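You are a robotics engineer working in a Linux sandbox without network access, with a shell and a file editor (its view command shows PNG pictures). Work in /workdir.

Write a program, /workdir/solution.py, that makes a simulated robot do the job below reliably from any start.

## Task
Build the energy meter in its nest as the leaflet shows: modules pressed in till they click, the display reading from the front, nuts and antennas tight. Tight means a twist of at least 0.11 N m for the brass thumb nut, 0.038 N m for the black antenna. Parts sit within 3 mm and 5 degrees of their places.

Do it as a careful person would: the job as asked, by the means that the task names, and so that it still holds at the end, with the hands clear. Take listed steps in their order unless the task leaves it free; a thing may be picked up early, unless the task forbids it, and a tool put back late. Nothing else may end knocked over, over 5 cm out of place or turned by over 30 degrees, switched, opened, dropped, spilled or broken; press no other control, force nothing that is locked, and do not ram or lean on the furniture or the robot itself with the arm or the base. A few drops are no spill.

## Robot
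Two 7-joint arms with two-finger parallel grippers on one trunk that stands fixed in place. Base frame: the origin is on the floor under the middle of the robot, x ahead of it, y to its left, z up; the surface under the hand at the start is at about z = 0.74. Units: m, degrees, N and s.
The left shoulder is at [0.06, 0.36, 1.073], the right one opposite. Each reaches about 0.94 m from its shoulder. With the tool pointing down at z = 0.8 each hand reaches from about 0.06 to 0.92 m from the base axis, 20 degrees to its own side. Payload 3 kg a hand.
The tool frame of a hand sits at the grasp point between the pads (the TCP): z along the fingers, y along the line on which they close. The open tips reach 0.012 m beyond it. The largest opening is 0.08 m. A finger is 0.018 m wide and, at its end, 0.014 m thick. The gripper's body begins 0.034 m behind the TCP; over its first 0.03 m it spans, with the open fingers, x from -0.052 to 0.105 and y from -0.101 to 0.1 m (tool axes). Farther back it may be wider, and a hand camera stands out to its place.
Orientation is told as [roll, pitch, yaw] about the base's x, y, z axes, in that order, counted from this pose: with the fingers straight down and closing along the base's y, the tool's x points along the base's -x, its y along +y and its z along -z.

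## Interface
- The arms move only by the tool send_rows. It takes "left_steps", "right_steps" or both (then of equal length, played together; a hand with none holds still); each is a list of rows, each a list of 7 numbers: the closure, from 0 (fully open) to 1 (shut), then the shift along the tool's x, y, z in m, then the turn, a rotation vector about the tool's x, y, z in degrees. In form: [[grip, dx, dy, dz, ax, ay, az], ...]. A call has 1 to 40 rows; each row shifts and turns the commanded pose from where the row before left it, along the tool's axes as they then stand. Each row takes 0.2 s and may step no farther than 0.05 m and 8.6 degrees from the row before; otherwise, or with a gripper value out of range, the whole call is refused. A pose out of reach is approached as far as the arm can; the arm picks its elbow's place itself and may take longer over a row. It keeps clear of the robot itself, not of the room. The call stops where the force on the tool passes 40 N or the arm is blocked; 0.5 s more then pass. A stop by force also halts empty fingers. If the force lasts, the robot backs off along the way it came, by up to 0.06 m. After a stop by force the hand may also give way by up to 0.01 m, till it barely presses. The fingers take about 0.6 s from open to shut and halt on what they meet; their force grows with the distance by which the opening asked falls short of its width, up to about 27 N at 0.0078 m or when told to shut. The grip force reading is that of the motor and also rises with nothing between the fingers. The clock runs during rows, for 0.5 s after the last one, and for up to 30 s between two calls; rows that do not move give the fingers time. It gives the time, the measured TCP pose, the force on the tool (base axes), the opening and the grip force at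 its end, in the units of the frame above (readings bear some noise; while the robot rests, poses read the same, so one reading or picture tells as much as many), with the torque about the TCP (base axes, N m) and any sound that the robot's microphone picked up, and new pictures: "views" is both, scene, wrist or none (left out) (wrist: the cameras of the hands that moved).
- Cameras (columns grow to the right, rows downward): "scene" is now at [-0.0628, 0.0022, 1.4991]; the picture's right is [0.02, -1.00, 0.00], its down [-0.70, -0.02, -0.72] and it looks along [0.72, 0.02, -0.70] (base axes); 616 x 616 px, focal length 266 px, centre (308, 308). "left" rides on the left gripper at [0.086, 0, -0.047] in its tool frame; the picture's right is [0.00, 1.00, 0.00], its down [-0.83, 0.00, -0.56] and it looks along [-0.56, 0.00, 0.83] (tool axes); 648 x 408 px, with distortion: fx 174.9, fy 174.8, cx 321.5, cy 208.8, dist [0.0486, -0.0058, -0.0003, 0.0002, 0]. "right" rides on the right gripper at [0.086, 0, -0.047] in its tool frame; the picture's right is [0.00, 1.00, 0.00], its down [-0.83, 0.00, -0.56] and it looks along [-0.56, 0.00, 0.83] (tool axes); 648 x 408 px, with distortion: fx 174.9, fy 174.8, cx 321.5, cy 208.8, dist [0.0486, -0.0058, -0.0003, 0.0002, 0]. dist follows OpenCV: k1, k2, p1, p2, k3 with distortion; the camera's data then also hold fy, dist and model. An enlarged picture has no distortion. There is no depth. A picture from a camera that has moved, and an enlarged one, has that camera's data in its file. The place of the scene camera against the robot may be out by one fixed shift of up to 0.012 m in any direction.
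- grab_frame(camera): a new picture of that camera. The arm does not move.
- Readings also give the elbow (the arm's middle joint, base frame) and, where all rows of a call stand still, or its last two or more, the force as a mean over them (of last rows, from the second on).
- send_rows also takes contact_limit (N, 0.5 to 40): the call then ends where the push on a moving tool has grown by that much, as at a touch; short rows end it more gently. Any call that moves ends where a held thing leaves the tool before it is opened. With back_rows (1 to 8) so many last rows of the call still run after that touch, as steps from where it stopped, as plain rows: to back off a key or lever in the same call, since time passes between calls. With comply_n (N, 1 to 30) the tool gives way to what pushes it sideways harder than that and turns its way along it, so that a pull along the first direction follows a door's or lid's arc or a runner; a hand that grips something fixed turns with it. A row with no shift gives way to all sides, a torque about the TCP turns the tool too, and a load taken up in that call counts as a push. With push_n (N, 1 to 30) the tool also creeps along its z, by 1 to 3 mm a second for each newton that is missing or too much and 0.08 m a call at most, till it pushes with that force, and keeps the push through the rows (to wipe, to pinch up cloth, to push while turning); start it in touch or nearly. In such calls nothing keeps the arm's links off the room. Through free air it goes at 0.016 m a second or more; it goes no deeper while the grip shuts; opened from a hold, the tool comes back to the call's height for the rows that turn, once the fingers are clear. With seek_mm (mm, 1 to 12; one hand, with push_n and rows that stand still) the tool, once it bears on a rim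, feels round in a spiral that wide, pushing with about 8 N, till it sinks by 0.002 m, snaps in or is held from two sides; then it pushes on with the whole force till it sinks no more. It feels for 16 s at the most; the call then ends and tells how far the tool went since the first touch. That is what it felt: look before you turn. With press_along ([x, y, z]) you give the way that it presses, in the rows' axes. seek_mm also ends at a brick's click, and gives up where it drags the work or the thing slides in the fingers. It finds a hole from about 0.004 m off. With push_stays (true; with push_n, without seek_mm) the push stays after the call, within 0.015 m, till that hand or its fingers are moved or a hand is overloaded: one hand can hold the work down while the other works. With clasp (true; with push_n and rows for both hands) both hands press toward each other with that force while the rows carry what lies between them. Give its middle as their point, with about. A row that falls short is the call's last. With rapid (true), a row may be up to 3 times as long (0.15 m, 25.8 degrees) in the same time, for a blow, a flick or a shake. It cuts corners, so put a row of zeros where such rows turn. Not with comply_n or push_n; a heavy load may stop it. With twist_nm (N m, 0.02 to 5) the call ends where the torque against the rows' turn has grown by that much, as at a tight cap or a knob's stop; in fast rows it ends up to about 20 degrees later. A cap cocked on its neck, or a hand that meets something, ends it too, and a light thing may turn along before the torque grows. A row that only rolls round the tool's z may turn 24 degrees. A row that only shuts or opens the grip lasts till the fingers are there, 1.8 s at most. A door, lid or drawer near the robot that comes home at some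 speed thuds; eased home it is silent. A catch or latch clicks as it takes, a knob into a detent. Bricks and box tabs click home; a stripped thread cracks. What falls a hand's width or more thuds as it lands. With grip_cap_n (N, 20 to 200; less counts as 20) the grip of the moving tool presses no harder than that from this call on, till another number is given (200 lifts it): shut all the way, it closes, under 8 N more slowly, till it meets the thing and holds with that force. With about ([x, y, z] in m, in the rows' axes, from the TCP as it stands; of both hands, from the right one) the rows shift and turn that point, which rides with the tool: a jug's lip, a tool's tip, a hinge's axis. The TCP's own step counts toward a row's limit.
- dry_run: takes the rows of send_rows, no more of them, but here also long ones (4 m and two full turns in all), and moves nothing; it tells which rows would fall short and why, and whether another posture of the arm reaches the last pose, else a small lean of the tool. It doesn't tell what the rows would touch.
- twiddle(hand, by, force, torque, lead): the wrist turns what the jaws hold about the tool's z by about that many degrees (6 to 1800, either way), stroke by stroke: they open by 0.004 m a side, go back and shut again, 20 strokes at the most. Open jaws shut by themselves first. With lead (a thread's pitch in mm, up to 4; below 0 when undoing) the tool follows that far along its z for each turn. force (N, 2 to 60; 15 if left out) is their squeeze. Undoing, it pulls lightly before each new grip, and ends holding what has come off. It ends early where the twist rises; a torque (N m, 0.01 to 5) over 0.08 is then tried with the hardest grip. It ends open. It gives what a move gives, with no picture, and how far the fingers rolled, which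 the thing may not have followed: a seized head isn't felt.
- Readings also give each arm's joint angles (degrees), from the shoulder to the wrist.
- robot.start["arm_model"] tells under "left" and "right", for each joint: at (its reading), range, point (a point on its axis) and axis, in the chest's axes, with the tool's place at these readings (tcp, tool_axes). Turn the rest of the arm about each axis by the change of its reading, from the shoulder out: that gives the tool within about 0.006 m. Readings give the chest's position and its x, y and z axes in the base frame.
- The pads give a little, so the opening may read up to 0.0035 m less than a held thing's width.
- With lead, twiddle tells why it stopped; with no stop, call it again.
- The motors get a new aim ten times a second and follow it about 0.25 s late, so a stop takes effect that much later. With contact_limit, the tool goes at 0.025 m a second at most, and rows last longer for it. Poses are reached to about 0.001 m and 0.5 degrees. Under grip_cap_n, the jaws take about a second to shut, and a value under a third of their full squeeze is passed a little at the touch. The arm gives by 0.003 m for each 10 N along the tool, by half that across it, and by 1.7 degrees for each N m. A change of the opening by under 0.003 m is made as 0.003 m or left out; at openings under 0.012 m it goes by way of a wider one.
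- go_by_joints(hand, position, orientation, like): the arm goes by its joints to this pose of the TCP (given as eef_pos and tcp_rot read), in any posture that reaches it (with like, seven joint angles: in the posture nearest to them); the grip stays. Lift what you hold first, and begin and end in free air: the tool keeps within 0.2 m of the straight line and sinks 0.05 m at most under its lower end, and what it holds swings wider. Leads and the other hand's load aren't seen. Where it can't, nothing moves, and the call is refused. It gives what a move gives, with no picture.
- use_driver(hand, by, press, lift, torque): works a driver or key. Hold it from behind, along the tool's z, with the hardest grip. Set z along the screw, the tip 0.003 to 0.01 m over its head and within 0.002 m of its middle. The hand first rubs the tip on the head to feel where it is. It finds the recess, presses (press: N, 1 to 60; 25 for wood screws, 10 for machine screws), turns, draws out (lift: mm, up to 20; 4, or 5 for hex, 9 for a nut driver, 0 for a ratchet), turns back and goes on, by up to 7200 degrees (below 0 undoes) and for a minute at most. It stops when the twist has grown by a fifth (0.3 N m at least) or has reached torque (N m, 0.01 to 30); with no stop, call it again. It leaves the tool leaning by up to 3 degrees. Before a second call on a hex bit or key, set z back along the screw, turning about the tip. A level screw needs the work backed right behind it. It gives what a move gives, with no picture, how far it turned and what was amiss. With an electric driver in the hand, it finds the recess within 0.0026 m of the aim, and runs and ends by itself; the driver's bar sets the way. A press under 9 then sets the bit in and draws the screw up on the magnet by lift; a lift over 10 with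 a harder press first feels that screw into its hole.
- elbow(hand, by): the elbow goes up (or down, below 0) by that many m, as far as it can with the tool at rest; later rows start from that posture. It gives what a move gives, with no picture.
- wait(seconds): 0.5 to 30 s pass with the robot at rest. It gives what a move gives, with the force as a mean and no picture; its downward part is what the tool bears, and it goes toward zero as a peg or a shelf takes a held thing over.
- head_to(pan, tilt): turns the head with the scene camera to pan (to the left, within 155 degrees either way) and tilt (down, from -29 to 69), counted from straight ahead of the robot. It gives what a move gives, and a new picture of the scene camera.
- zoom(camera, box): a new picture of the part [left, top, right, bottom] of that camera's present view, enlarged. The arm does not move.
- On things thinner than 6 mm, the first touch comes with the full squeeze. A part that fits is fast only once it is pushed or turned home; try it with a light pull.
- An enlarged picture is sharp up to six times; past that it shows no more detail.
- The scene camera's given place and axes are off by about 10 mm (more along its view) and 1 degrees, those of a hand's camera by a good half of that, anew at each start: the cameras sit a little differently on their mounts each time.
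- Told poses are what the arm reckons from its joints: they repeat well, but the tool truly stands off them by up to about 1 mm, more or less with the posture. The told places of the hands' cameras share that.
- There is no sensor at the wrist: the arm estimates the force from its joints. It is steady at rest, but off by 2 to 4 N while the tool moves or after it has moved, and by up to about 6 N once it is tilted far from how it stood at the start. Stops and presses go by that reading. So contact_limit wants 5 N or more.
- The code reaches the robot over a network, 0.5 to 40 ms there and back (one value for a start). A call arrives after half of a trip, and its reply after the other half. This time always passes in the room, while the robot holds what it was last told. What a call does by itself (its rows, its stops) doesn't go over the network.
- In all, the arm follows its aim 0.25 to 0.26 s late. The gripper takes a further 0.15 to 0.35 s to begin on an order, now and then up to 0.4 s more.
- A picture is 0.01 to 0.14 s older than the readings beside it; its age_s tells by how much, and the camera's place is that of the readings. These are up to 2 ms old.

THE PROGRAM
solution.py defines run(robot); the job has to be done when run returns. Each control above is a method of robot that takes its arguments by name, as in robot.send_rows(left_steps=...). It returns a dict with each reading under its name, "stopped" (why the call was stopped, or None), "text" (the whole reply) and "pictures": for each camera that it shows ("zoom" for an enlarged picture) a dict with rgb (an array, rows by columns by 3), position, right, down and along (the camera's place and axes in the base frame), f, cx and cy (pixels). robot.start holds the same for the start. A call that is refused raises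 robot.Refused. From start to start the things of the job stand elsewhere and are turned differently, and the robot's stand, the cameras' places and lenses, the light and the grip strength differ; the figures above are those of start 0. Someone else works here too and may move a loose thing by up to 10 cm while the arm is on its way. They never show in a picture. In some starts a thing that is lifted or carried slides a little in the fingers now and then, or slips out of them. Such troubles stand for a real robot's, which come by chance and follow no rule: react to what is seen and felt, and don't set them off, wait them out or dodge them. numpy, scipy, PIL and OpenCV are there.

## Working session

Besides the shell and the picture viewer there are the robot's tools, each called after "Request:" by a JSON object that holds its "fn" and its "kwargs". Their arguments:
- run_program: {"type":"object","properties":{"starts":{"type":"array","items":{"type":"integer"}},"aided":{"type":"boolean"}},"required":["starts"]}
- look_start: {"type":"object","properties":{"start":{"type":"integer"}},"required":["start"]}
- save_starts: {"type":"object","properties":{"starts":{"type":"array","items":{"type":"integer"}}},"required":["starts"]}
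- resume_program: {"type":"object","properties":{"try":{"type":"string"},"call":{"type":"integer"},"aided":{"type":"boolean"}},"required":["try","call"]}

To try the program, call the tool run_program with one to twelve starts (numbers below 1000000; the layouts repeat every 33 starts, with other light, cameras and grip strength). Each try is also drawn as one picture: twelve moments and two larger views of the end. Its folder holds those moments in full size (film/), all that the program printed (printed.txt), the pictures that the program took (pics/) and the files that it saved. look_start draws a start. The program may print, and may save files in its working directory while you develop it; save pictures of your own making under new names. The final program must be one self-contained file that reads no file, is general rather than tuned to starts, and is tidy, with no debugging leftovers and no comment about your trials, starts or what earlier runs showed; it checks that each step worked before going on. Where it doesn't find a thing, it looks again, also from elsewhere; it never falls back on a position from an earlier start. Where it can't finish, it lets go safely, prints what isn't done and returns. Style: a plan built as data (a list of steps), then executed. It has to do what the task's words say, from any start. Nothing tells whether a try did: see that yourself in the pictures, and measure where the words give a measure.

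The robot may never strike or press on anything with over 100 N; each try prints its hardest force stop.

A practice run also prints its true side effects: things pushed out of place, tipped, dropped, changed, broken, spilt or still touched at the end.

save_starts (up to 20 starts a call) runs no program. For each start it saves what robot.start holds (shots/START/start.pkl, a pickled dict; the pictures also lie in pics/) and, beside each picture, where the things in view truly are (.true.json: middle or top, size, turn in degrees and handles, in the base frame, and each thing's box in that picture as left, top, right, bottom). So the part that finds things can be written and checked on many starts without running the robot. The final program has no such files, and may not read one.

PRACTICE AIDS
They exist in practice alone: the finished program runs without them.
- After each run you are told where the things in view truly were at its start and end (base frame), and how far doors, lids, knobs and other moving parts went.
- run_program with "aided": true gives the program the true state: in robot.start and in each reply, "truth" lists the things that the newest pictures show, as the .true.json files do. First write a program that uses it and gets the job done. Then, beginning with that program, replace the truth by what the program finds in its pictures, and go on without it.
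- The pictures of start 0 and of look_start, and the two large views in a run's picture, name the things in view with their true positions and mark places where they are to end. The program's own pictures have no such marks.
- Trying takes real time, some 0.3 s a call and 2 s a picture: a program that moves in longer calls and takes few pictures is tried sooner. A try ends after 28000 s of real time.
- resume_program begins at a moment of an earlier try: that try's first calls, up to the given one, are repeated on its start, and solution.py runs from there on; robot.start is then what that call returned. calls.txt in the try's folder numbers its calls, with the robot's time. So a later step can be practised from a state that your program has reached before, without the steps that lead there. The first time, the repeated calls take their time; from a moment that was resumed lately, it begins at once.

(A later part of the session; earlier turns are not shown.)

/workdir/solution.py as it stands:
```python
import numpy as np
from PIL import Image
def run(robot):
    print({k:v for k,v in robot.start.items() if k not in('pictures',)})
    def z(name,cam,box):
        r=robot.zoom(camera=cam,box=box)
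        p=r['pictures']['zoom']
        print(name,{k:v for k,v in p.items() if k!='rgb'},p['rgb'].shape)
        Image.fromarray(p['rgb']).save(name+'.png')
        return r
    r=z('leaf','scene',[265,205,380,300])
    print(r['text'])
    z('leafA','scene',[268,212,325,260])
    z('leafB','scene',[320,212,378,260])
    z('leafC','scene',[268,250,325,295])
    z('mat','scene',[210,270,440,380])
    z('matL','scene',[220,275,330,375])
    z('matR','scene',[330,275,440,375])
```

View /tmp/m.png

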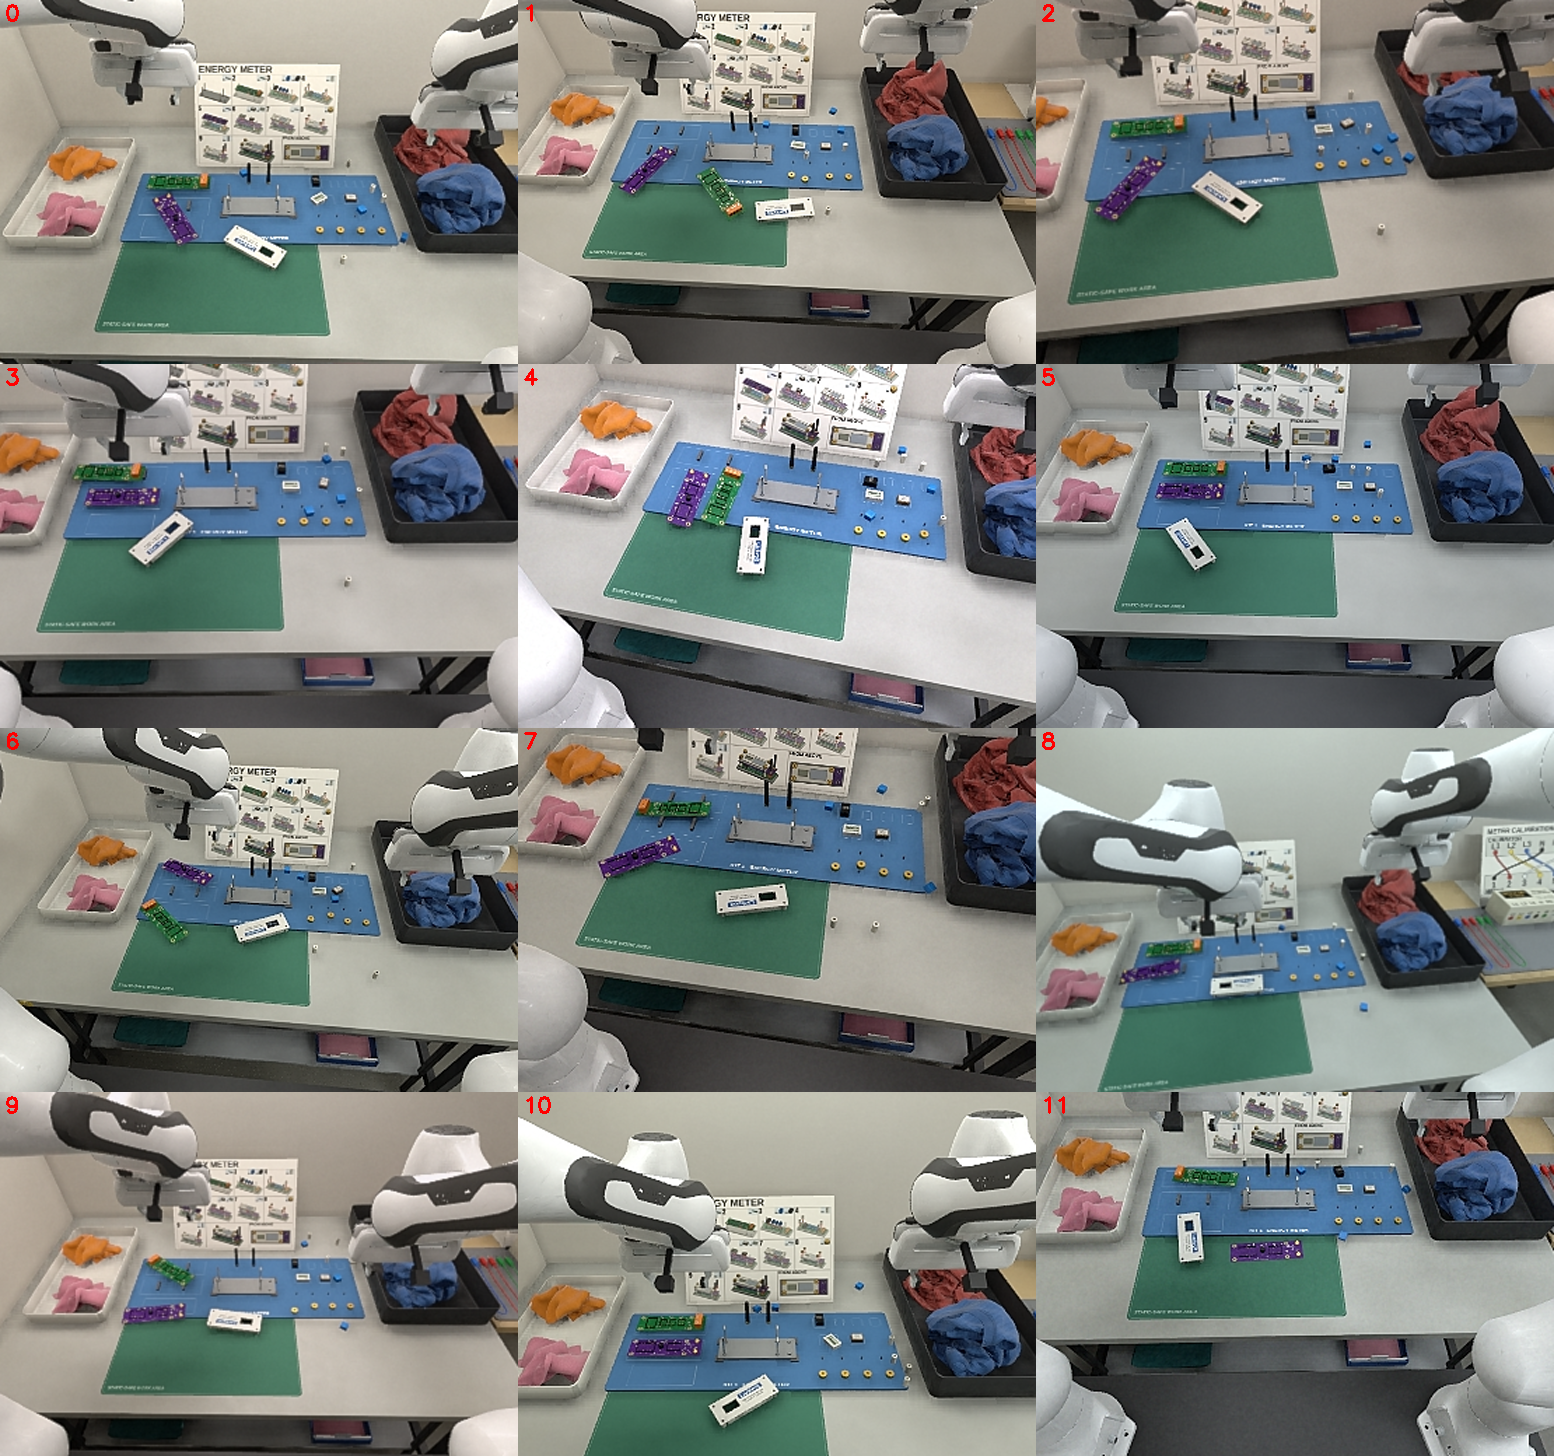

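```bash
mkdir -p /workdir/dev; cd /workdir; cat > dev/base0.py <<'EOF'
import numpy as np, pickle, time
from PIL import Image
from scipy.spatial.transform import Rotation as Rot
R0=np.diag([-1.,1,-1])
def ori(r=0,p=0,y=0): return Rot.from_euler('xyz',[r,p,y],degrees=True).as_matrix()@R0
class Bot:
    def __init__(s,robot):
        s.r=robot; s.last=robot.start; s.grip={'left':0.,'right':0.}; s.log=[]
    def pose(s,h):
        return np.array(s.last[h+'_eef_pos']),ori(*s.last[h+'_tcp_rot'])
    def rows(s,h,p1,R1,grip,step=0.04,turn=8.0):
        p0,Ra=s.pose(h); rv=Rot.from_matrix(Ra.T@R1).as_rotvec()
        n=int(max(1,np.ceil(np.linalg.norm(p1-p0)/step),np.ceil(np.degrees(np.linalg.norm(rv))/turn)))
        out=[];R=Ra
        for i in range(n):
            out.append([grip,*map(float,R.T@(p1-p0)/n),*map(float,np.degrees(rv)/n)])
            R=R@Rot.from_rotvec(rv/n).as_matrix()
        return out
    def move(s,h,p,R=None,grip=None,step=0.04,**kw):
        if R is None: R=s.pose(h)[1]
        if grip is not None: s.grip[h]=grip
        rows=s.rows(h,np.array(p,float),R,s.grip[h],step)
        while rows:
            s.last=s.r.send_rows(**{h+'_steps':rows[:40]},**kw); rows=rows[40:]
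        pp,RR=s.pose(h)
        print('move',h,np.round(p,4),'err',np.round((pp-p)*1000,1),np.round(np.degrees(Rot.from_matrix(RR@R.T).as_rotvec()),1),'stop',s.last['stopped'],'t',s.last['clock'])
        return s.last
    def keep(s,name,p,h):
        d=dict(p); d['pose']=s.pose(h) if h in('left','right') else None
        pickle.dump(d,open(name+'.pkl','wb')); Image.fromarray(p['rgb']).save(name+'.png')
    def grab(s,h,name):
        r=s.r.grab_frame(camera=h); s.keep(name,r['pictures'][h],h); return r
    def px(s,h,P):
        p,R=s.pose(h); c=R.T@(np.array(P)-p)-[0.086,0,-0.047]
        A=np.array([[0,1,0],[-0.8267,0,-0.5626],[-0.5626,0,0.8267]]); q=A@c
        return 321.5+174.9*q[0]/q[2],208.8+174.9*q[1]/q[2],q[2]
    def zoom(s,h,name,P,half):
        u,v,d=s.px(h,P); w=max(half/d*174.9,10)
        r=s.r.zoom(camera=h,box=[int(u-w),int(v-w*.63),int(u+w),int(v+w*.63)])
        p=r['pictures']['zoom']; print(name,p['rgb'].shape,p['f'],p['cx'],p['cy'],r['text'][:80])
        s.keep(name,p,h); return r
    def view(s,h,P,dist,yaw=0,pitch=0):
        R=ori(0,0,yaw)@Rot.from_euler('y',pitch,degrees=True).as_matrix()
        al=R@np.array([-0.5626,0,0.8267]); c=np.array(P)-al*dist
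        return s.move(h,c-R@np.array([0.086,0,-0.047]),R)
EOF
cat dev/base0.py > solution.py; cat >> solution.py <<'EOF'
def run(robot):
    b=Bot(robot)
    t=time.time()
    b.move('right',[0.5,-0.4,1.0],ori())
    b.view('left',[0.66,0.0,0.76],0.22); b.grab('left','nest_raw'); b.zoom('left','nest',[0.66,0.0,0.76],0.13)
    b.zoom('left','leafA',[0.88,0.09,0.98],0.08)
    b.view('left',[0.735,0.22,0.765],0.2,pitch=25); b.zoom('left','green',[0.735,0.22,0.765],0.11)
    b.view('left',[0.599,0.212,0.76],0.2,pitch=25); b.zoom('left','purple',[0.599,0.212,0.76],0.16)
    b.view('left',[0.505,0.0,0.76],0.2); b.zoom('left','cover',[0.505,0.0,0.76],0.11)
    b.view('left',[0.781,0.034,0.755],0.22); b.zoom('left','tr1',[0.781,0.034,0.755],0.06)
    b.move('left',[0.55,0.3,1.0],ori())
    b.view('right',[0.635,-0.286,0.755],0.16); b.zoom('right','tr2',[0.635,-0.286,0.755],0.05)
    b.zoom('right','radio',[0.68,-0.265,0.755],0.05)
    b.zoom('right','nuts',[0.56,-0.265,0.755],0.05)
    b.zoom('right','spacer',[0.69,-0.34,0.755],0.06)
    b.view('right',[0.635,-0.286,0.755],0.16,yaw=-60); b.zoom('right','tr2b',[0.635,-0.286,0.755],0.05)
    b.view('right',[0.635,-0.286,0.755],0.16,yaw=90); b.zoom('right','tr2c',[0.635,-0.286,0.755],0.05)
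    b.view('right',[0.545,-0.375,0.75],0.2,yaw=0); b.zoom('right','tr3',[0.545,-0.375,0.75],0.05)
    b.view('right',[0.70,-0.175,0.755],0.16); b.zoom('right','disp',[0.674,-0.176,0.754],0.05); b.zoom('right','supply',[0.747,-0.175,0.756],0.05)
    print(time.time()-t)
EOF
```

```text
(no output)
```

Request:
{"fn": "run_program", "kwargs": {"starts": [0]}}

```text
start 0: the program crashed; ended at 4 s after 5 calls; force stops 0; side effects: none; picture: runs/003_start0/film.png
truly, at the start (base frame, m): green power board middle [0.735, 0.22, 0.765], turned -90.0 degrees; purple logic board middle [0.599, 0.212, 0.76], turned 33.0 degrees; white meter cover middle [0.505, 0.0, 0.753], turned 59.0 degrees; cream spacer middle [0.473, -0.211, 0.752], turned -94.0 degrees; cream spacer middle [0.835, -0.285, 0.752], turned 55.0 degrees; cream spacer middle [0.674, -0.352, 0.76], turned -150.0 degrees; cream spacer middle [0.714, -0.331, 0.76], turned -146.0 degrees; black supply module middle [0.747, -0.175, 0.756], turned -90.0 degrees; blue transformer middle [0.781, 0.034, 0.755], turned 16.0 degrees; blue transformer middle [0.545, -0.375, 0.749], turned -119.0 degrees; blue transformer middle [0.635, -0.286, 0.755], turned 115.0 degrees; display module middle [0.674, -0.176, 0.754], turned -54.0 degrees; brown radio module middle [0.68, -0.265, 0.754], turned -90.0 degrees; brass thumb nut middle [0.56, -0.165, 0.754], turned -90.0 degrees; brass thumb nut middle [0.56, -0.217, 0.754], turned -90.0 degrees; brass thumb nut middle [0.56, -0.269, 0.754], turned -90.0 degrees
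truly, at the end (base frame, m): green power board middle [0.735, 0.22, 0.765], turned -90.0 degrees; purple logic board middle [0.599, 0.212, 0.76], turned 33.0 degrees; white meter cover middle [0.505, 0.0, 0.753], turned 59.0 degrees; cream spacer middle [0.473, -0.211, 0.752], turned -94.0 degrees; cream spacer middle [0.835, -0.285, 0.752], turned 55.0 degrees; cream spacer middle [0.674, -0.352, 0.76], turned -150.0 degrees; cream spacer middle [0.714, -0.331, 0.76], turned -146.0 degrees; black supply module middle [0.747, -0.175, 0.756], turned -90.0 degrees; blue transformer middle [0.781, 0.034, 0.755], turned 16.0 degrees; blue transformer middle [0.545, -0.375, 0.749], turned -119.0 degrees; blue transformer middle [0.635, -0.286, 0.755], turned 115.0 degrees; display module middle [0.674, -0.176, 0.754], turned -54.0 degrees; brown radio module middle [0.68, -0.265, 0.754], turned -90.0 degrees; brass thumb nut middle [0.56, -0.165, 0.754], turned -90.0 degrees; brass thumb nut middle [0.56, -0.217, 0.754], turned -90.0 degrees; brass thumb nut middle [0.56, -0.269, 0.754], turned -90.0 degrees
move right [ 0.5 -0.4  1. ] err [-0.1  0.3  0.1] [ 0.  -0.1  0.1] stop None t 1.5
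move left [0.6222 0.     0.8949] err [0.4 0.1 0.7] [0.1 0.  0.1] stop None t 3.6
nest (411, 648, 3) 555.7 325.5 207.7 3.18 times; it has an f, cx and cy of its own
Traceback (most recent call last):
  File "solution.py", line 51, in run
    b.zoom('left','leafA',[0.88,0.09,0.98],0.08)
    ~~~~~~^^^^^^^^^^^^^^^^^^^^^^^^^^^^^^^^^^^^^^
  File "solution.py", line 39, in zoom
    r=s.r.zoom(camera=h,box=[int(u-w),int(v-w*.63),int(u+w),int(v+w*.63)])
Refused: 482 is not a number from 0 to 408
```

```bash
cd /workdir; cat runs/002*/printed.txt
```

```text
cat: 'runs/002*/printed.txt': No such file or directory
```

```bash
cd /workdir; python3 - <<'EOF'
for f in ('solution.py','dev/base0.py'):
    s=open(f).read()
    s=s.replace("r=s.r.zoom(camera=h,box=[int(u-w),int(v-w*.63),int(u+w),int(v+w*.63)])","r=s.r.zoom(camera=h,box=[int(np.clip(u-w,0,640)),int(np.clip(v-w*.63,0,400)),int(np.clip(u+w,8,648)),int(np.clip(v+w*.63,8,408))])")
    s=s.replace("    b.zoom('left','leafA',[0.88,0.09,0.98],0.08)\n","")
    open(f,'w').write(s)
EOF
```

```text
(no output)
```

Request:
{"fn": "run_program", "kwargs": {"starts": [0]}}

```text
start 0: the program ran to its end; ended at 29 s after 27 calls; force stops 0; side effects: none; picture: runs/004_start0/film.png
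truly, at the start (base frame, m): green power board middle [0.735, 0.22, 0.765], turned -90.0 degrees; purple logic board middle [0.599, 0.212, 0.76], turned 33.0 degrees; white meter cover middle [0.505, 0.0, 0.753], turned 59.0 degrees; cream spacer middle [0.473, -0.211, 0.752], turned -94.0 degrees; cream spacer middle [0.835, -0.285, 0.752], turned 55.0 degrees; cream spacer middle [0.674, -0.352, 0.76], turned -150.0 degrees; cream spacer middle [0.714, -0.331, 0.76], turned -146.0 degrees; black supply module middle [0.747, -0.175, 0.756], turned -90.0 degrees; blue transformer middle [0.781, 0.034, 0.755], turned 16.0 degrees; blue transformer middle [0.545, -0.375, 0.749], turned -119.0 degrees; blue transformer middle [0.635, -0.286, 0.755], turned 115.0 degrees; display module middle [0.674, -0.176, 0.754], turned -54.0 degrees; brown radio module middle [0.68, -0.265, 0.754], turned -90.0 degrees; brass thumb nut middle [0.56, -0.165, 0.754], turned -90.0 degrees; brass thumb nut middle [0.56, -0.217, 0.754], turned -90.0 degrees; brass thumb nut middle [0.56, -0.269, 0.754], turned -90.0 degrees
truly, at the end (base frame, m): green power board middle [0.735, 0.22, 0.765], turned -90.0 degrees; purple logic board middle [0.599, 0.212, 0.76], turned 33.0 degrees; white meter cover middle [0.505, 0.0, 0.753], turned 59.0 degrees; cream spacer middle [0.835, -0.285, 0.752], turned 55.0 degrees; cream spacer middle [0.674, -0.352, 0.76], turned -150.0 degrees; cream spacer middle [0.714, -0.331, 0.76], turned -146.0 degrees; black supply module middle [0.747, -0.175, 0.756], turned -90.0 degrees; blue transformer middle [0.781, 0.034, 0.755], turned 16.0 degrees; blue transformer middle [0.545, -0.375, 0.749], turned -119.0 degrees; blue transformer middle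 [0.635, -0.286, 0.755], turned 115.0 degrees; display module middle [0.674, -0.176, 0.754], turned -54.0 degrees; brown radio module middle [0.68, -0.265, 0.754], turned -90.0 degrees; brass thumb nut middle [0.56, -0.165, 0.754], turned -90.0 degrees; brass thumb nut middle [0.56, -0.217, 0.754], turned -90.0 degrees; brass thumb nut middle [0.56, -0.269, 0.754], turned -90.0 degrees; brass thumb nut middle [0.56, -0.321, 0.754], turned -90.0 degrees
move right [ 0.5 -0.4  1. ] err [-0.4 -0.3 -0.2] [ 0.  -0.1  0.1] stop None t 1.4
move left [0.6222 0.     0.8949] err [0.9 0.  0.4] [0.1 0.  0.1] stop None t 3.6
nest (411, 648, 3) 551.7 326.9 209.1 3.15 times; it has an f, cx and cy of its own
move left [0.761  0.22   0.8835] err [-2.2  0.7 -1.1] [ 0.   0.  -0.2] stop None t 6.3
green (411, 648, 3) 595.4 327.3 199.5 3.40 times; it has an f, cx and cy of its own
move left [0.625  0.212  0.8785] err [ 1.9 -1.6  0.5] [ 0.1 -0.1  0.3] stop None t 8.1
purple (411, 648, 3) 412.6 321.8 211.5 2.36 times; it has an f, cx and cy of its own
move left [0.4785 0.     0.8783] err [-0.5  1.   0.8] [-0.3 -0.1 -0.1] stop None t 10.2
cover (411, 648, 3) 598.4 325.7 207.9 3.42 times; it has an f, cx and cy of its own
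move left [0.7432 0.034  0.8899] err [ 0.2 -0.6 -0.5] [ 0.2  0.1 -0.3] stop None t 12.3
tr1 (411, 648, 3) 1178.2 327.3 207.3 6.74 times; it has an f, cx and cy of its own
move left [0.55 0.3  1.  ] err [-1.  -0.6 -0.5] [ 0.1 -0.1  0. ] stop None t 14.8
move right [ 0.631  -0.286   0.8403] err [ 0.1 -0.1  0.3] [-0.1  0.1  0.1] stop None t 16.5
tr2 (411, 648, 3) 1042.3 323.9 207.1 5.96 times; it has an f, cx and cy of its own
radio (411, 648, 3) 1212.7 190.1 -33.9 6.93 times; it has an f, cx and cy of its own
nuts (411, 648, 3) 778.0 187.8 605.3 4.45 times; it has an f, cx and cy of its own
spacer (411, 648, 3) 1045.3 614.9 -36.1 5.98 times; it has an f, cx and cy of its own
move right [ 0.633  -0.2825  0.8403] err [-0.7 -0.4  0.2] [ 0.2 -0.2 -0.3] stop None t 19.2
tr2b (411, 648, 3) 1042.3 323.9 207.1 5.96 times; it has an f, cx and cy of its own
move right [ 0.635  -0.29    0.8403] err [0.6 0.1 0.1] [-0.3  0.4  0.4] stop None t 23.7
tr2c (411, 648, 3) 1034.9 326.9 207.1 5.92 times; it has an f, cx and cy of its own
move right [ 0.5185 -0.375   0.8683] err [-0.7  0.2 -0.5] [ 0.5 -0.6 -0.4] stop None t 26.8
tr3 (411, 648, 3) 1283.2 334.7 210.9 7.34 times; it has an f, cx and cy of its own
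move right [ 0.696  -0.175   0.8403] err [-1.   0.8 -2.3] [-0.3  0.4  0.2] stop None t 28.8
disp (411, 648, 3) 942.3 334.6 332.5 5.39 times; it has an f, cx and cy of its own
supply (411, 648, 3) 1197.7 330.9 -61.7 6.85 times; it has an f, cx and cy of its own
38.31737422943115
```

```bash
cd /workdir; ls runs; cat runs/004*/printed.txt
```

```text
001_start0
003_start0
004_start0
move right [ 0.5 -0.4  1. ] err [-0.4 -0.3 -0.2] [ 0.  -0.1  0.1] stop None t 1.4
move left [0.6222 0.     0.8949] err [0.9 0.  0.4] [0.1 0.  0.1] stop None t 3.6
nest (411, 648, 3) 551.7 326.9 209.1 3.15 times; it has an f, cx and cy of its own
move left [0.761  0.22   0.8835] err [-2.2  0.7 -1.1] [ 0.   0.  -0.2] stop None t 6.3
green (411, 648, 3) 595.4 327.3 199.5 3.40 times; it has an f, cx and cy of its own
move left [0.625  0.212  0.8785] err [ 1.9 -1.6  0.5] [ 0.1 -0.1  0.3] stop None t 8.1
purple (411, 648, 3) 412.6 321.8 211.5 2.36 times; it has an f, cx and cy of its own
move left [0.4785 0.     0.8783] err [-0.5  1.   0.8] [-0.3 -0.1 -0.1] stop None t 10.2
cover (411, 648, 3) 598.4 325.7 207.9 3.42 times; it has an f, cx and cy of its own
move left [0.7432 0.034  0.8899] err [ 0.2 -0.6 -0.5] [ 0.2  0.1 -0.3] stop None t 12.3
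tr1 (411, 648, 3) 1178.2 327.3 207.3 6.74 times; it has an f, cx and cy of its own
move left [0.55 0.3  1.  ] err [-1.  -0.6 -0.5] [ 0.1 -0.1  0. ] stop None t 14.8
move right [ 0.631  -0.286   0.8403] err [ 0.1 -0.1  0.3] [-0.1  0.1  0.1] stop None t 16.5
tr2 (411, 648, 3) 1042.3 323.9 207.1 5.96 times; it has an f, cx and cy of its own
radio (411, 648, 3) 1212.7 190.1 -33.9 6.93 times; it has an f, cx and cy of its own
nuts (411, 648, 3) 778.0 187.8 605.3 4.45 times; it has an f, cx and cy of its own
spacer (411, 648, 3) 1045.3 614.9 -36.1 5.98 times; it has an f, cx and cy of its own
move right [ 0.633  -0.2825  0.8403] err [-0.7 -0.4  0.2] [ 0.2 -0.2 -0.3] stop None t 19.2
tr2b (411, 648, 3) 1042.3 323.9 207.1 5.96 times; it has an f, cx and cy of its own
move right [ 0.635  -0.29    0.8403] err [0.6 0.1 0.1] [-0.3  0.4  0.4] stop None t 23.7
tr2c (411, 648, 3) 1034.9 326.9 207.1 5.92 times; it has an f, cx and cy of its own
move right [ 0.5185 -0.375   0.8683] err [-0.7  0.2 -0.5] [ 0.5 -0.6 -0.4] stop None t 26.8
tr3 (411, 648, 3) 1283.2 334.7 210.9 7.34 times; it has an f, cx and cy of its own
move right [ 0.696  -0.175   0.8403] err [-1.   0.8 -2.3] [-0.3  0.4  0.2] stop None t 28.8
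disp (411, 648, 3) 942.3 334.6 332.5 5.39 times; it has an f, cx and cy of its own
supply (411, 648, 3) 1197.7 330.9 -61.7 6.85 times; it has an f, cx and cy of its own
38.31737422943115
```

```bash
cd /workdir; cat > dev/mont.py <<'EOF'
import sys,cv2,numpy as np
def mont(files,cols=2,out='/tmp/m.png',scale=1.0,rot=True):
    ims=[]
    for f in files:
        im=cv2.imread(f) if isinstance(f,str) else f
        if rot: im=im[::-1,::-1].copy()
        if scale!=1: im=cv2.resize(im,None,fx=scale,fy=scale,interpolation=cv2.INTER_AREA if scale<1 else cv2.INTER_CUBIC)
        if isinstance(f,str): cv2.putText(im,f.split('/')[-1][:-4],(5,18),0,0.6,(0,0,255),2)
        ims.append(im)
    H=max(i.shape[0] for i in ims);W=max(i.shape[1] for i in ims)
    ims=[cv2.copyMakeBorder(i,0,H-i.shape[0]+2,0,W-i.shape[1]+2,0) for i in ims]
    while len(ims)%cols: ims.append(np.zeros_like(ims[0]))
    cv2.imwrite(out,np.vstack([np.hstack(ims[i:i+cols]) for i in range(0,len(ims),cols)]))
if __name__=='__main__':
    mont(sys.argv[3:],int(sys.argv[1]),scale=float(sys.argv[2]))
EOF
cd runs/004_start0; python3 ../../dev/mont.py 2 1 nest.png green.png purple.png cover.png; cp /tmp/m.png /tmp/m1.png; python3 ../../dev/mont.py 3 0.8 tr1.png tr2.png tr2b.png tr2c.png tr3.png radio.png disp.png supply.png nuts.png spacer.png nest_raw.png
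```

```text
(no output)
```

View /tmp/m1.png

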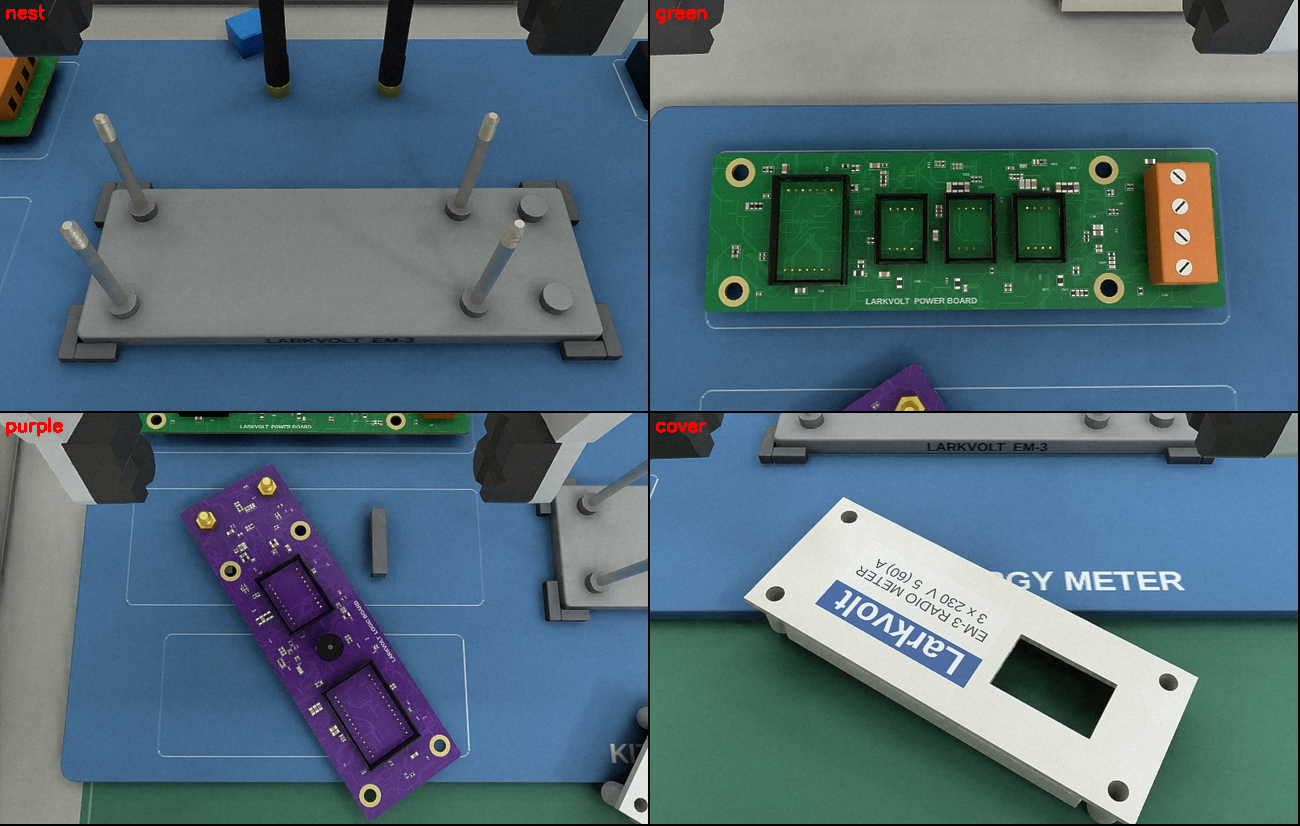

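View /tmp/m.png

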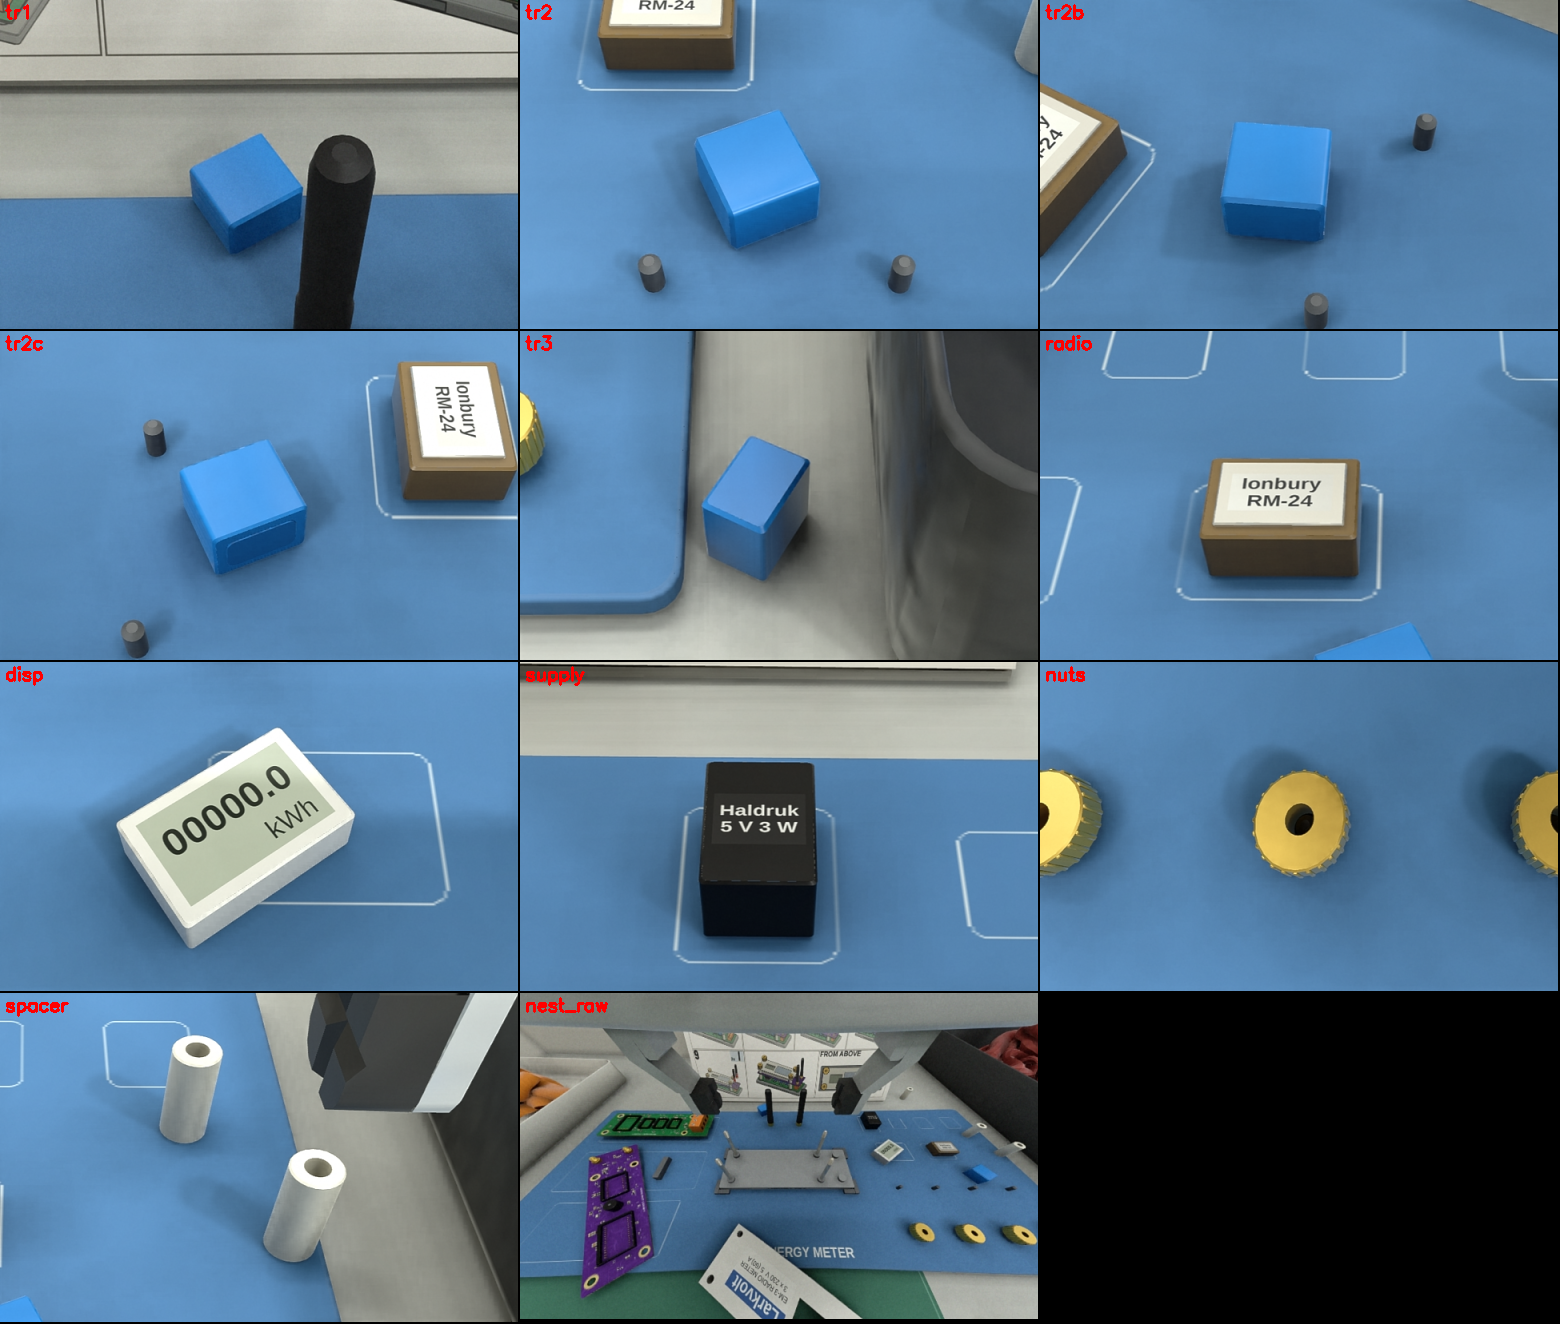

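```bash
cd /workdir; cat dev/base0.py > solution.py; cat >> solution.py <<'EOF'
def szoom(b,name,P,half):
    c=b.r.start['pictures']['scene']; d=np.array(P)-c['position']
    z=d@c['along']; u=c['cx']+c['f']*(d@c['right'])/z; v=c['cy']+c['f']*(d@c['down'])/z; w=half/z*c['f']
    r=b.r.zoom(camera='scene',box=[int(u-w),int(v-w),int(u+w),int(v+w)]); b.keep(name,r['pictures']['zoom'],'right')
def run(robot):
    b=Bot(robot)
    b.move('left',[0.5,0.45,1.05],ori())
    P=np.array([0.45,-0.1,1.15])
    c=robot.start['pictures']['scene']['position']; d=P-c; d/=np.linalg.norm(d)
    el=np.degrees(np.arcsin(-d[2])); az=np.degrees(np.arctan2(d[1],d[0]))
    base=Rot.from_euler('yz',[el,az],degrees=True).as_matrix()
    b.move('right',P,base@ori()); szoom(b,'g_back',P+base@[0,0,0.06],0.13)
    b.move('right',P,base@ori(0,0,90)); szoom(b,'g_side',P+base@[0,0,0.06],0.13)
    b.move('right',P,base@ori(0,0,180)); szoom(b,'g_front',P+base@[0,0,0.06],0.13)
    b.move('right',P,base@ori(0,0,90),grip=1)
    b.move('right',P,ori(0,0,90),grip=0.5)
    b.move('right',[0.5,-0.1,1.1],ori(90,0,0)@Rot.from_euler('z',-90,degrees=True).as_matrix(),grip=0.5)
    print(b.last['text'])
    b.view('left',[0.5,-0.1,1.1],0.25,yaw=-90,pitch=-55)
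    b.zoom('left','g_under',[0.5,-0.13,1.1],0.2)
    b.move('right',[0.5,-0.3,1.05],ori(),grip=0)
    b.zoom('right','f_open',b.pose('right')[0],0.07)
    b.move('right',[0.5,-0.3,1.05],ori(),grip=0.7)
    print(b.last['text'])
    b.zoom('right','f_half',b.pose('right')[0],0.035)
    b.move('right',[0.5,-0.3,1.05],ori(),grip=1)
    print(b.last['text'])
    b.zoom('right','f_shut',b.pose('right')[0],0.035)
    r=robot.zoom(camera='right',box=[270,150,378,258]); print(r['pictures']['zoom']['rgb'].shape,r['text'],r.keys())
    r=robot.zoom(camera='right',box=[270.5,150.25,378.5,358]); print(r['pictures']['zoom']['rgb'].shape,r['text'])
    r=robot.zoom(camera='right',box=[0,0,648,408]); print(r['pictures']['zoom']['rgb'].shape,r['text'],{k:v for k,v in r['pictures']['zoom'].items() if k!='rgb'})
EOF
python3 - <<'EOF'
import json
for s in range(20):
    d=json.load(open(f'/workdir/shots/{s}/pics/000_scene.true.json'))['things']
    print(s,[(t['name'].split()[-2][:4],*t['centre'][:2],t['yaw']) for t in d if 'nut' in t['name'] or 'module' in t['name']])
EOF
```

```text
0 [('supp', 0.747, -0.175, -90.0), ('disp', 0.674, -0.176, -54.0), ('radi', 0.68, -0.265, -90.0), ('thum', 0.56, -0.165, -90.0), ('thum', 0.56, -0.217, -90.0), ('thum', 0.56, -0.269, -90.0)]
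1 [('supp', 0.747, -0.025, -90.0), ('disp', 0.678, -0.033, 81.0), ('radi', 0.68, -0.115, -90.0), ('thum', 0.56, -0.015, -90.0), ('thum', 0.547, -0.052, 65.0), ('thum', 0.56, -0.119, -90.0)]
2 [('supp', 0.797, -0.175, -90.0), ('disp', 0.73, -0.195, -90.0), ('radi', 0.747, -0.257, 115.0), ('thum', 0.61, -0.165, -90.0), ('thum', 0.61, -0.217, -90.0), ('thum', 0.61, -0.269, -90.0)]
3 [('supp', 0.747, -0.075, -90.0), ('disp', 0.68, -0.095, -90.0), ('radi', 0.691, -0.179, 162.0), ('thum', 0.56, -0.065, -90.0), ('thum', 0.56, -0.117, -90.0), ('thum', 0.56, -0.169, -90.0)]
4 [('supp', 0.726, -0.084, 176.0), ('disp', 0.68, -0.095, -90.0), ('radi', 0.68, -0.165, -90.0), ('thum', 0.56, -0.065, -90.0), ('thum', 0.56, -0.117, -90.0), ('thum', 0.56, -0.169, -90.0)]
5 [('supp', 0.748, -0.106, 9.0), ('disp', 0.68, -0.145, -90.0), ('radi', 0.68, -0.215, -90.0), ('thum', 0.56, -0.115, -90.0), ('thum', 0.56, -0.167, -90.0), ('thum', 0.56, -0.219, -90.0)]
6 [('supp', 0.797, -0.125, -90.0), ('disp', 0.73, -0.145, -90.0), ('radi', 0.743, -0.203, -52.0), ('thum', 0.61, -0.115, -90.0), ('thum', 0.63, -0.173, -171.0), ('thum', 0.61, -0.219, -90.0)]
7 [('supp', 0.747, -0.025, -90.0), ('disp', 0.68, -0.045, -90.0), ('radi', 0.68, -0.115, -90.0), ('thum', 0.56, -0.015, -90.0), ('thum', 0.574, -0.07, -72.0), ('thum', 0.56, -0.119, -90.0)]
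8 [('supp', 0.747, -0.125, -90.0), ('disp', 0.68, -0.145, -90.0), ('radi', 0.68, -0.215, -90.0), ('thum', 0.568, -0.097, 128.0), ('thum', 0.56, -0.167, -90.0), ('thum', 0.56, -0.219, -90.0)]
9 [('supp', 0.747, -0.125, -90.0), ('disp', 0.68, -0.145, -90.0), ('radi', 0.68, -0.215, -90.0), ('thum', 0.543, -0.108, 56.0), ('thum', 0.56, -0.167, -90.0), ('thum', 0.56, -0.219, -90.0)]
10 [('supp', 0.747, -0.125, -90.0), ('disp', 0.666, -0.15, 35.0), ('radi', 0.68, -0.215, -90.0), ('thum', 0.56, -0.115, -90.0), ('thum', 0.56, -0.167, -90.0), ('thum', 0.56, -0.219, -90.0)]
11 [('supp', 0.752, -0.186, 104.0), ('disp', 0.68, -0.195, -90.0), ('radi', 0.68, -0.265, -90.0), ('thum', 0.56, -0.165, -90.0), ('thum', 0.56, -0.217, -90.0), ('thum', 0.56, -0.269, -90.0)]
12 [('supp', 0.797, -0.175, -90.0), ('disp', 0.73, -0.195, -90.0), ('radi', 0.742, -0.254, 16.0), ('thum', 0.61, -0.165, -90.0), ('thum', 0.61, -0.217, -90.0), ('thum', 0.61, -0.269, -90.0)]
13 [('supp', 0.797, -0.225, -90.0), ('disp', 0.73, -0.245, -90.0), ('radi', 0.72, -0.306, 85.0), ('thum', 0.61, -0.215, -90.0), ('thum', 0.61, -0.267, -90.0), ('thum', 0.61, -0.319, -90.0)]
14 [('supp', 0.797, -0.075, -90.0), ('disp', 0.712, -0.08, -2.0), ('radi', 0.716, -0.161, 85.0), ('thum', 0.61, -0.065, -90.0), ('thum', 0.61, -0.117, -90.0), ('thum', 0.61, -0.169, -90.0)]
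15 [('supp', 0.797, -0.175, -90.0), ('disp', 0.713, -0.176, 75.0), ('radi', 0.73, -0.265, -90.0), ('thum', 0.61, -0.165, -90.0), ('thum', 0.61, -0.217, -90.0), ('thum', 0.61, -0.269, -90.0)]
16 [('supp', 0.747, -0.125, -90.0), ('disp', 0.663, -0.133, 112.0), ('radi', 0.68, -0.215, -90.0), ('thum', 0.56, -0.115, -90.0), ('thum', 0.542, -0.16, 81.0), ('thum', 0.56, -0.219, -90.0)]
17 [('supp', 0.747, -0.125, -90.0), ('disp', 0.68, -0.145, -90.0), ('radi', 0.68, -0.215, -90.0), ('thum', 0.56, -0.115, -90.0), ('thum', 0.56, -0.167, -90.0), ('thum', 0.572, -0.23, -104.0)]
18 [('supp', 0.797, -0.075, -90.0), ('disp', 0.73, -0.095, -90.0), ('radi', 0.73, -0.165, -90.0), ('thum', 0.61, -0.065, -90.0), ('thum', 0.61, -0.117, -90.0), ('thum', 0.626, -0.181, 113.0)]
19 [('supp', 0.747, -0.175, -90.0), ('disp', 0.68, -0.195, -90.0), ('radi', 0.68, -0.265, -90.0), ('thum', 0.574, -0.152, 178.0), ('thum', 0.56, -0.217, -90.0), ('thum', 0.56, -0.269, -90.0)]
```

Request:
{"fn": "run_program", "kwargs": {"starts": [0]}}

```text
start 0: the program ran to its end; ended at 28 s after 21 calls; force stops 0; side effects: none; picture: runs/005_start0/film.png
truly, at the start (base frame, m): green power board middle [0.735, 0.22, 0.765], turned -90.0 degrees; purple logic board middle [0.599, 0.212, 0.76], turned 33.0 degrees; white meter cover middle [0.505, 0.0, 0.753], turned 59.0 degrees; cream spacer middle [0.473, -0.211, 0.752], turned -94.0 degrees; cream spacer middle [0.835, -0.285, 0.752], turned 55.0 degrees; cream spacer middle [0.674, -0.352, 0.76], turned -150.0 degrees; cream spacer middle [0.714, -0.331, 0.76], turned -146.0 degrees; black supply module middle [0.747, -0.175, 0.756], turned -90.0 degrees; blue transformer middle [0.781, 0.034, 0.755], turned 16.0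 degrees; blue transformer middle [0.545, -0.375, 0.749], turned -119.0 degrees; blue transformer middle [0.635, -0.286, 0.755], turned 115.0 degrees; display module middle [0.674, -0.176, 0.754], turned -54.0 degrees; brown radio module middle [0.68, -0.265, 0.754], turned -90.0 degrees; brass thumb nut middle [0.56, -0.165, 0.754], turned -90.0 degrees; brass thumb nut middle [0.56, -0.217, 0.754], turned -90.0 degrees; brass thumb nut middle [0.56, -0.269, 0.754], turned -90.0 degrees
truly, at the end (base frame, m): green power board middle [0.735, 0.22, 0.765], turned -90.0 degrees; purple logic board middle [0.599, 0.212, 0.76], turned 33.0 degrees; white meter cover middle [0.505, 0.0, 0.753], turned 59.0 degrees; cream spacer middle [0.473, -0.211, 0.752], turned -94.0 degrees; cream spacer middle [0.835, -0.285, 0.752], turned 55.0 degrees; cream spacer middle [0.674, -0.352, 0.76], turned -150.0 degrees; cream spacer middle [0.714, -0.331, 0.76], turned -146.0 degrees; black supply module middle [0.747, -0.175, 0.756], turned -90.0 degrees; blue transformer middle [0.781, 0.034, 0.755], turned 16.0 degrees; blue transformer middle [0.545, -0.375, 0.749], turned -119.0 degrees; blue transformer middle [0.635, -0.286, 0.755], turned 115.0 degrees; display module middle [0.674, -0.176, 0.754], turned -54.0 degrees; brown radio module middle [0.68, -0.265, 0.754], turned -90.0 degrees; brass thumb nut middle [0.56, -0.165, 0.754], turned -90.0 degrees; brass thumb nut middle [0.56, -0.217, 0.754], turned -90.0 degrees; brass thumb nut middle [0.56, -0.269, 0.754], turned -90.0 degrees
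.1 2.3 2.38 times; it has an f, cx and cy of its own
move right [ 0.5  -0.3   1.05] err [ 0.  -0.5  0.6] [0.2 0.  0. ] stop None t 26.4
clock: 26.4
left_eef_pos: [0.4999, 0.0624, 1.1478]
left_tcp_rot: [0.2, -55.1, -90.1]
left_contact_force: [1.3, 1.7, 1.5]
left_ft_torque: [-0.13, 0.34, -0.17]
left_finger_gap: 0.0801
left_grasp_force: 0.1
left_joint angles: [46.5, -15.0, -22.6, 133.3, 60.2, 52.1, -102.4]
left_elbow: [0.0771, 0.388, 1.3979]
right_eef_pos: [0.5, -0.3005, 1.0506]
right_tcp_rot: [0.2, 0.0, 0.0]
right_contact_force: [-0.8, 0.0, 0.4]
right_ft_torque: [-0.05, -0.04, 0.06]
right_finger_gap: 0.0241
right_grasp_force: 0.1
right_joint angles: [-13.8, -17.6, 20.6, 139.7, 7.6, 57.0, 1.7]
right_elbow: [0.0452, -0.3261, 1.398]
right joints allow a turn about the tool's z of: [150.0, -220.0]
chest position: [0.0, -0.0002, 1.0729]
chest axes: [[1.0, 0.0, 0.0], [0.0, 1.0, 0.0], [0.0, 0.0, 1.0]]
head pan, tilt: [1.2, 44.3]
f_half (411, 648, 3) 818.3 326.3 -203.7 4.68 times; it has an f, cx and cy of its own
move right [ 0.5  -0.3   1.05] err [-0.4  0.7 -0.6] [0.2 0.  0. ] stop None t 27.7
clock: 27.7
left_eef_pos: [0.4999, 0.0624, 1.1478]
left_tcp_rot: [0.2, -55.1, -90.1]
left_contact_force: [1.3, 1.7, 1.5]
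left_ft_torque: [-0.12, 0.33, -0.17]
left_finger_gap: 0.0801
left_grasp_force: 0.0
left_joint angles: [46.5, -15.0, -22.6, 133.3, 60.2, 52.1, -102.4]
left_elbow: [0.0771, 0.388, 1.3979]
right_eef_pos: [0.4996, -0.2993, 1.0494]
right_tcp_rot: [0.2, 0.0, 0.0]
right_contact_force: [0.5, -0.6, 0.1]
right_ft_torque: [-0.01, 0.01, 0.03]
right_finger_gap: 0.0
right_grasp_force: 20.1
right_joint angles: [-13.8, -17.6, 20.7, 139.8, 7.6, 56.9, 1.8]
right_elbow: [0.0459, -0.3258, 1.3981]
right joints allow a turn about the tool's z of: [150.0, -220.0]
chest position: [0.0, -0.0002, 1.0729]
chest axes: [[1.0, 0.0, 0.0], [0.0, 1.0, 0.0], [0.0, 0.0, 1.0]]
head pan, tilt: [1.2, 44.3]
f_shut (411, 648, 3) 818.3 326.3 -203.7 4.68 times; it has an f, cx and cy of its own
(411, 648, 3) 3.82 times; it has an f, cx and cy of its own dict_keys(['stopped', 'text', '3.82 times; it has an f, cx and cy of its own', 'pictures'])
(411, 648, 3) 2.02 times; it has an f, cx and cy of its own
(411, 648, 3) 1.06 times; it has an f, cx and cy of its own {'position': array([ 0.4138, -0.2997,  1.0952]), 'right': array([-2.0e-04,  1.0e+00,  3.6e-03]), 'down': array([ 0.8266, -0.0019,  0.5628]), 'along': array([ 0.5628,  0.0031, -0.8266]), 'f': 184.9, 'cx': 321.9, 'cy': 209.5, 'age_s': 0.016}
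```

```bash
cd /workdir/runs/005_start0; grep -E "^move|^g_|^f_" printed.txt; python3 - <<'EOF'
import sys; sys.path.insert(0,'/workdir/dev')
from mont import mont
mont(['g_back.png','g_side.png','g_front.png'],3,'/tmp/m1.png',0.85,rot=False)
mont(['g_under.png','f_open.png','f_half.png','f_shut.png'],2,'/tmp/m.png')
EOF
```

```text
move left [0.5  0.45 1.05] err [-0.6  0.1  0. ] [-0.1 -0.1 -0.1] stop None t 1.9
move right [ 0.45 -0.1   1.15] err [-1.  -0.2  0.4] [-0.1 -0.1 -0.1] stop None t 4.3
move right [ 0.45 -0.1   1.15] err [ 1.3  0.5 -0.5] [0.2 0.2 0.2] stop None t 7.4
move right [ 0.45 -0.1   1.15] err [-0.7 -0.2 -0.6] [ 0.1 -0.2 -0. ] stop None t 10.5
move right [ 0.45 -0.1   1.15] err [ 0.2 -0.5  1.3] [-0.2  0.1 -0.1] stop None t 13.7
move right [ 0.45 -0.1   1.15] err [0.8 0.9 0. ] [ 0.1 -0.1  0.2] stop None t 15.2
move right [ 0.5 -0.1  1.1] err [-0.6 -0.2  0.1] [ 0.  -0.  -0.3] stop None t 18.1
move left [0.5    0.0621 1.1468] err [-0.2  0.6  0.9] [-0.1 -0.2 -0.2] stop None t 21.2
g_under (411, 648, 3) 461.4 324.0 208.4 2.64 times; it has an f, cx and cy of its own
move right [ 0.5  -0.3   1.05] err [ 0.7 -1.  -0.1] [-0.4  0.   0. ] stop None t 25.0
f_open (411, 648, 3) 415.8 325.1 2.3 2.38 times; it has an f, cx and cy of its own
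move right [ 0.5  -0.3   1.05] err [ 0.  -0.5  0.6] [0.2 0.  0. ] stop None t 26.4
f_half (411, 648, 3) 818.3 326.3 -203.7 4.68 times; it has an f, cx and cy of its own
move right [ 0.5  -0.3   1.05] err [-0.4  0.7 -0.6] [0.2 0.  0. ] stop None t 27.7
f_shut (411, 648, 3) 818.3 326.3 -203.7 4.68 times; it has an f, cx and cy of its own
```

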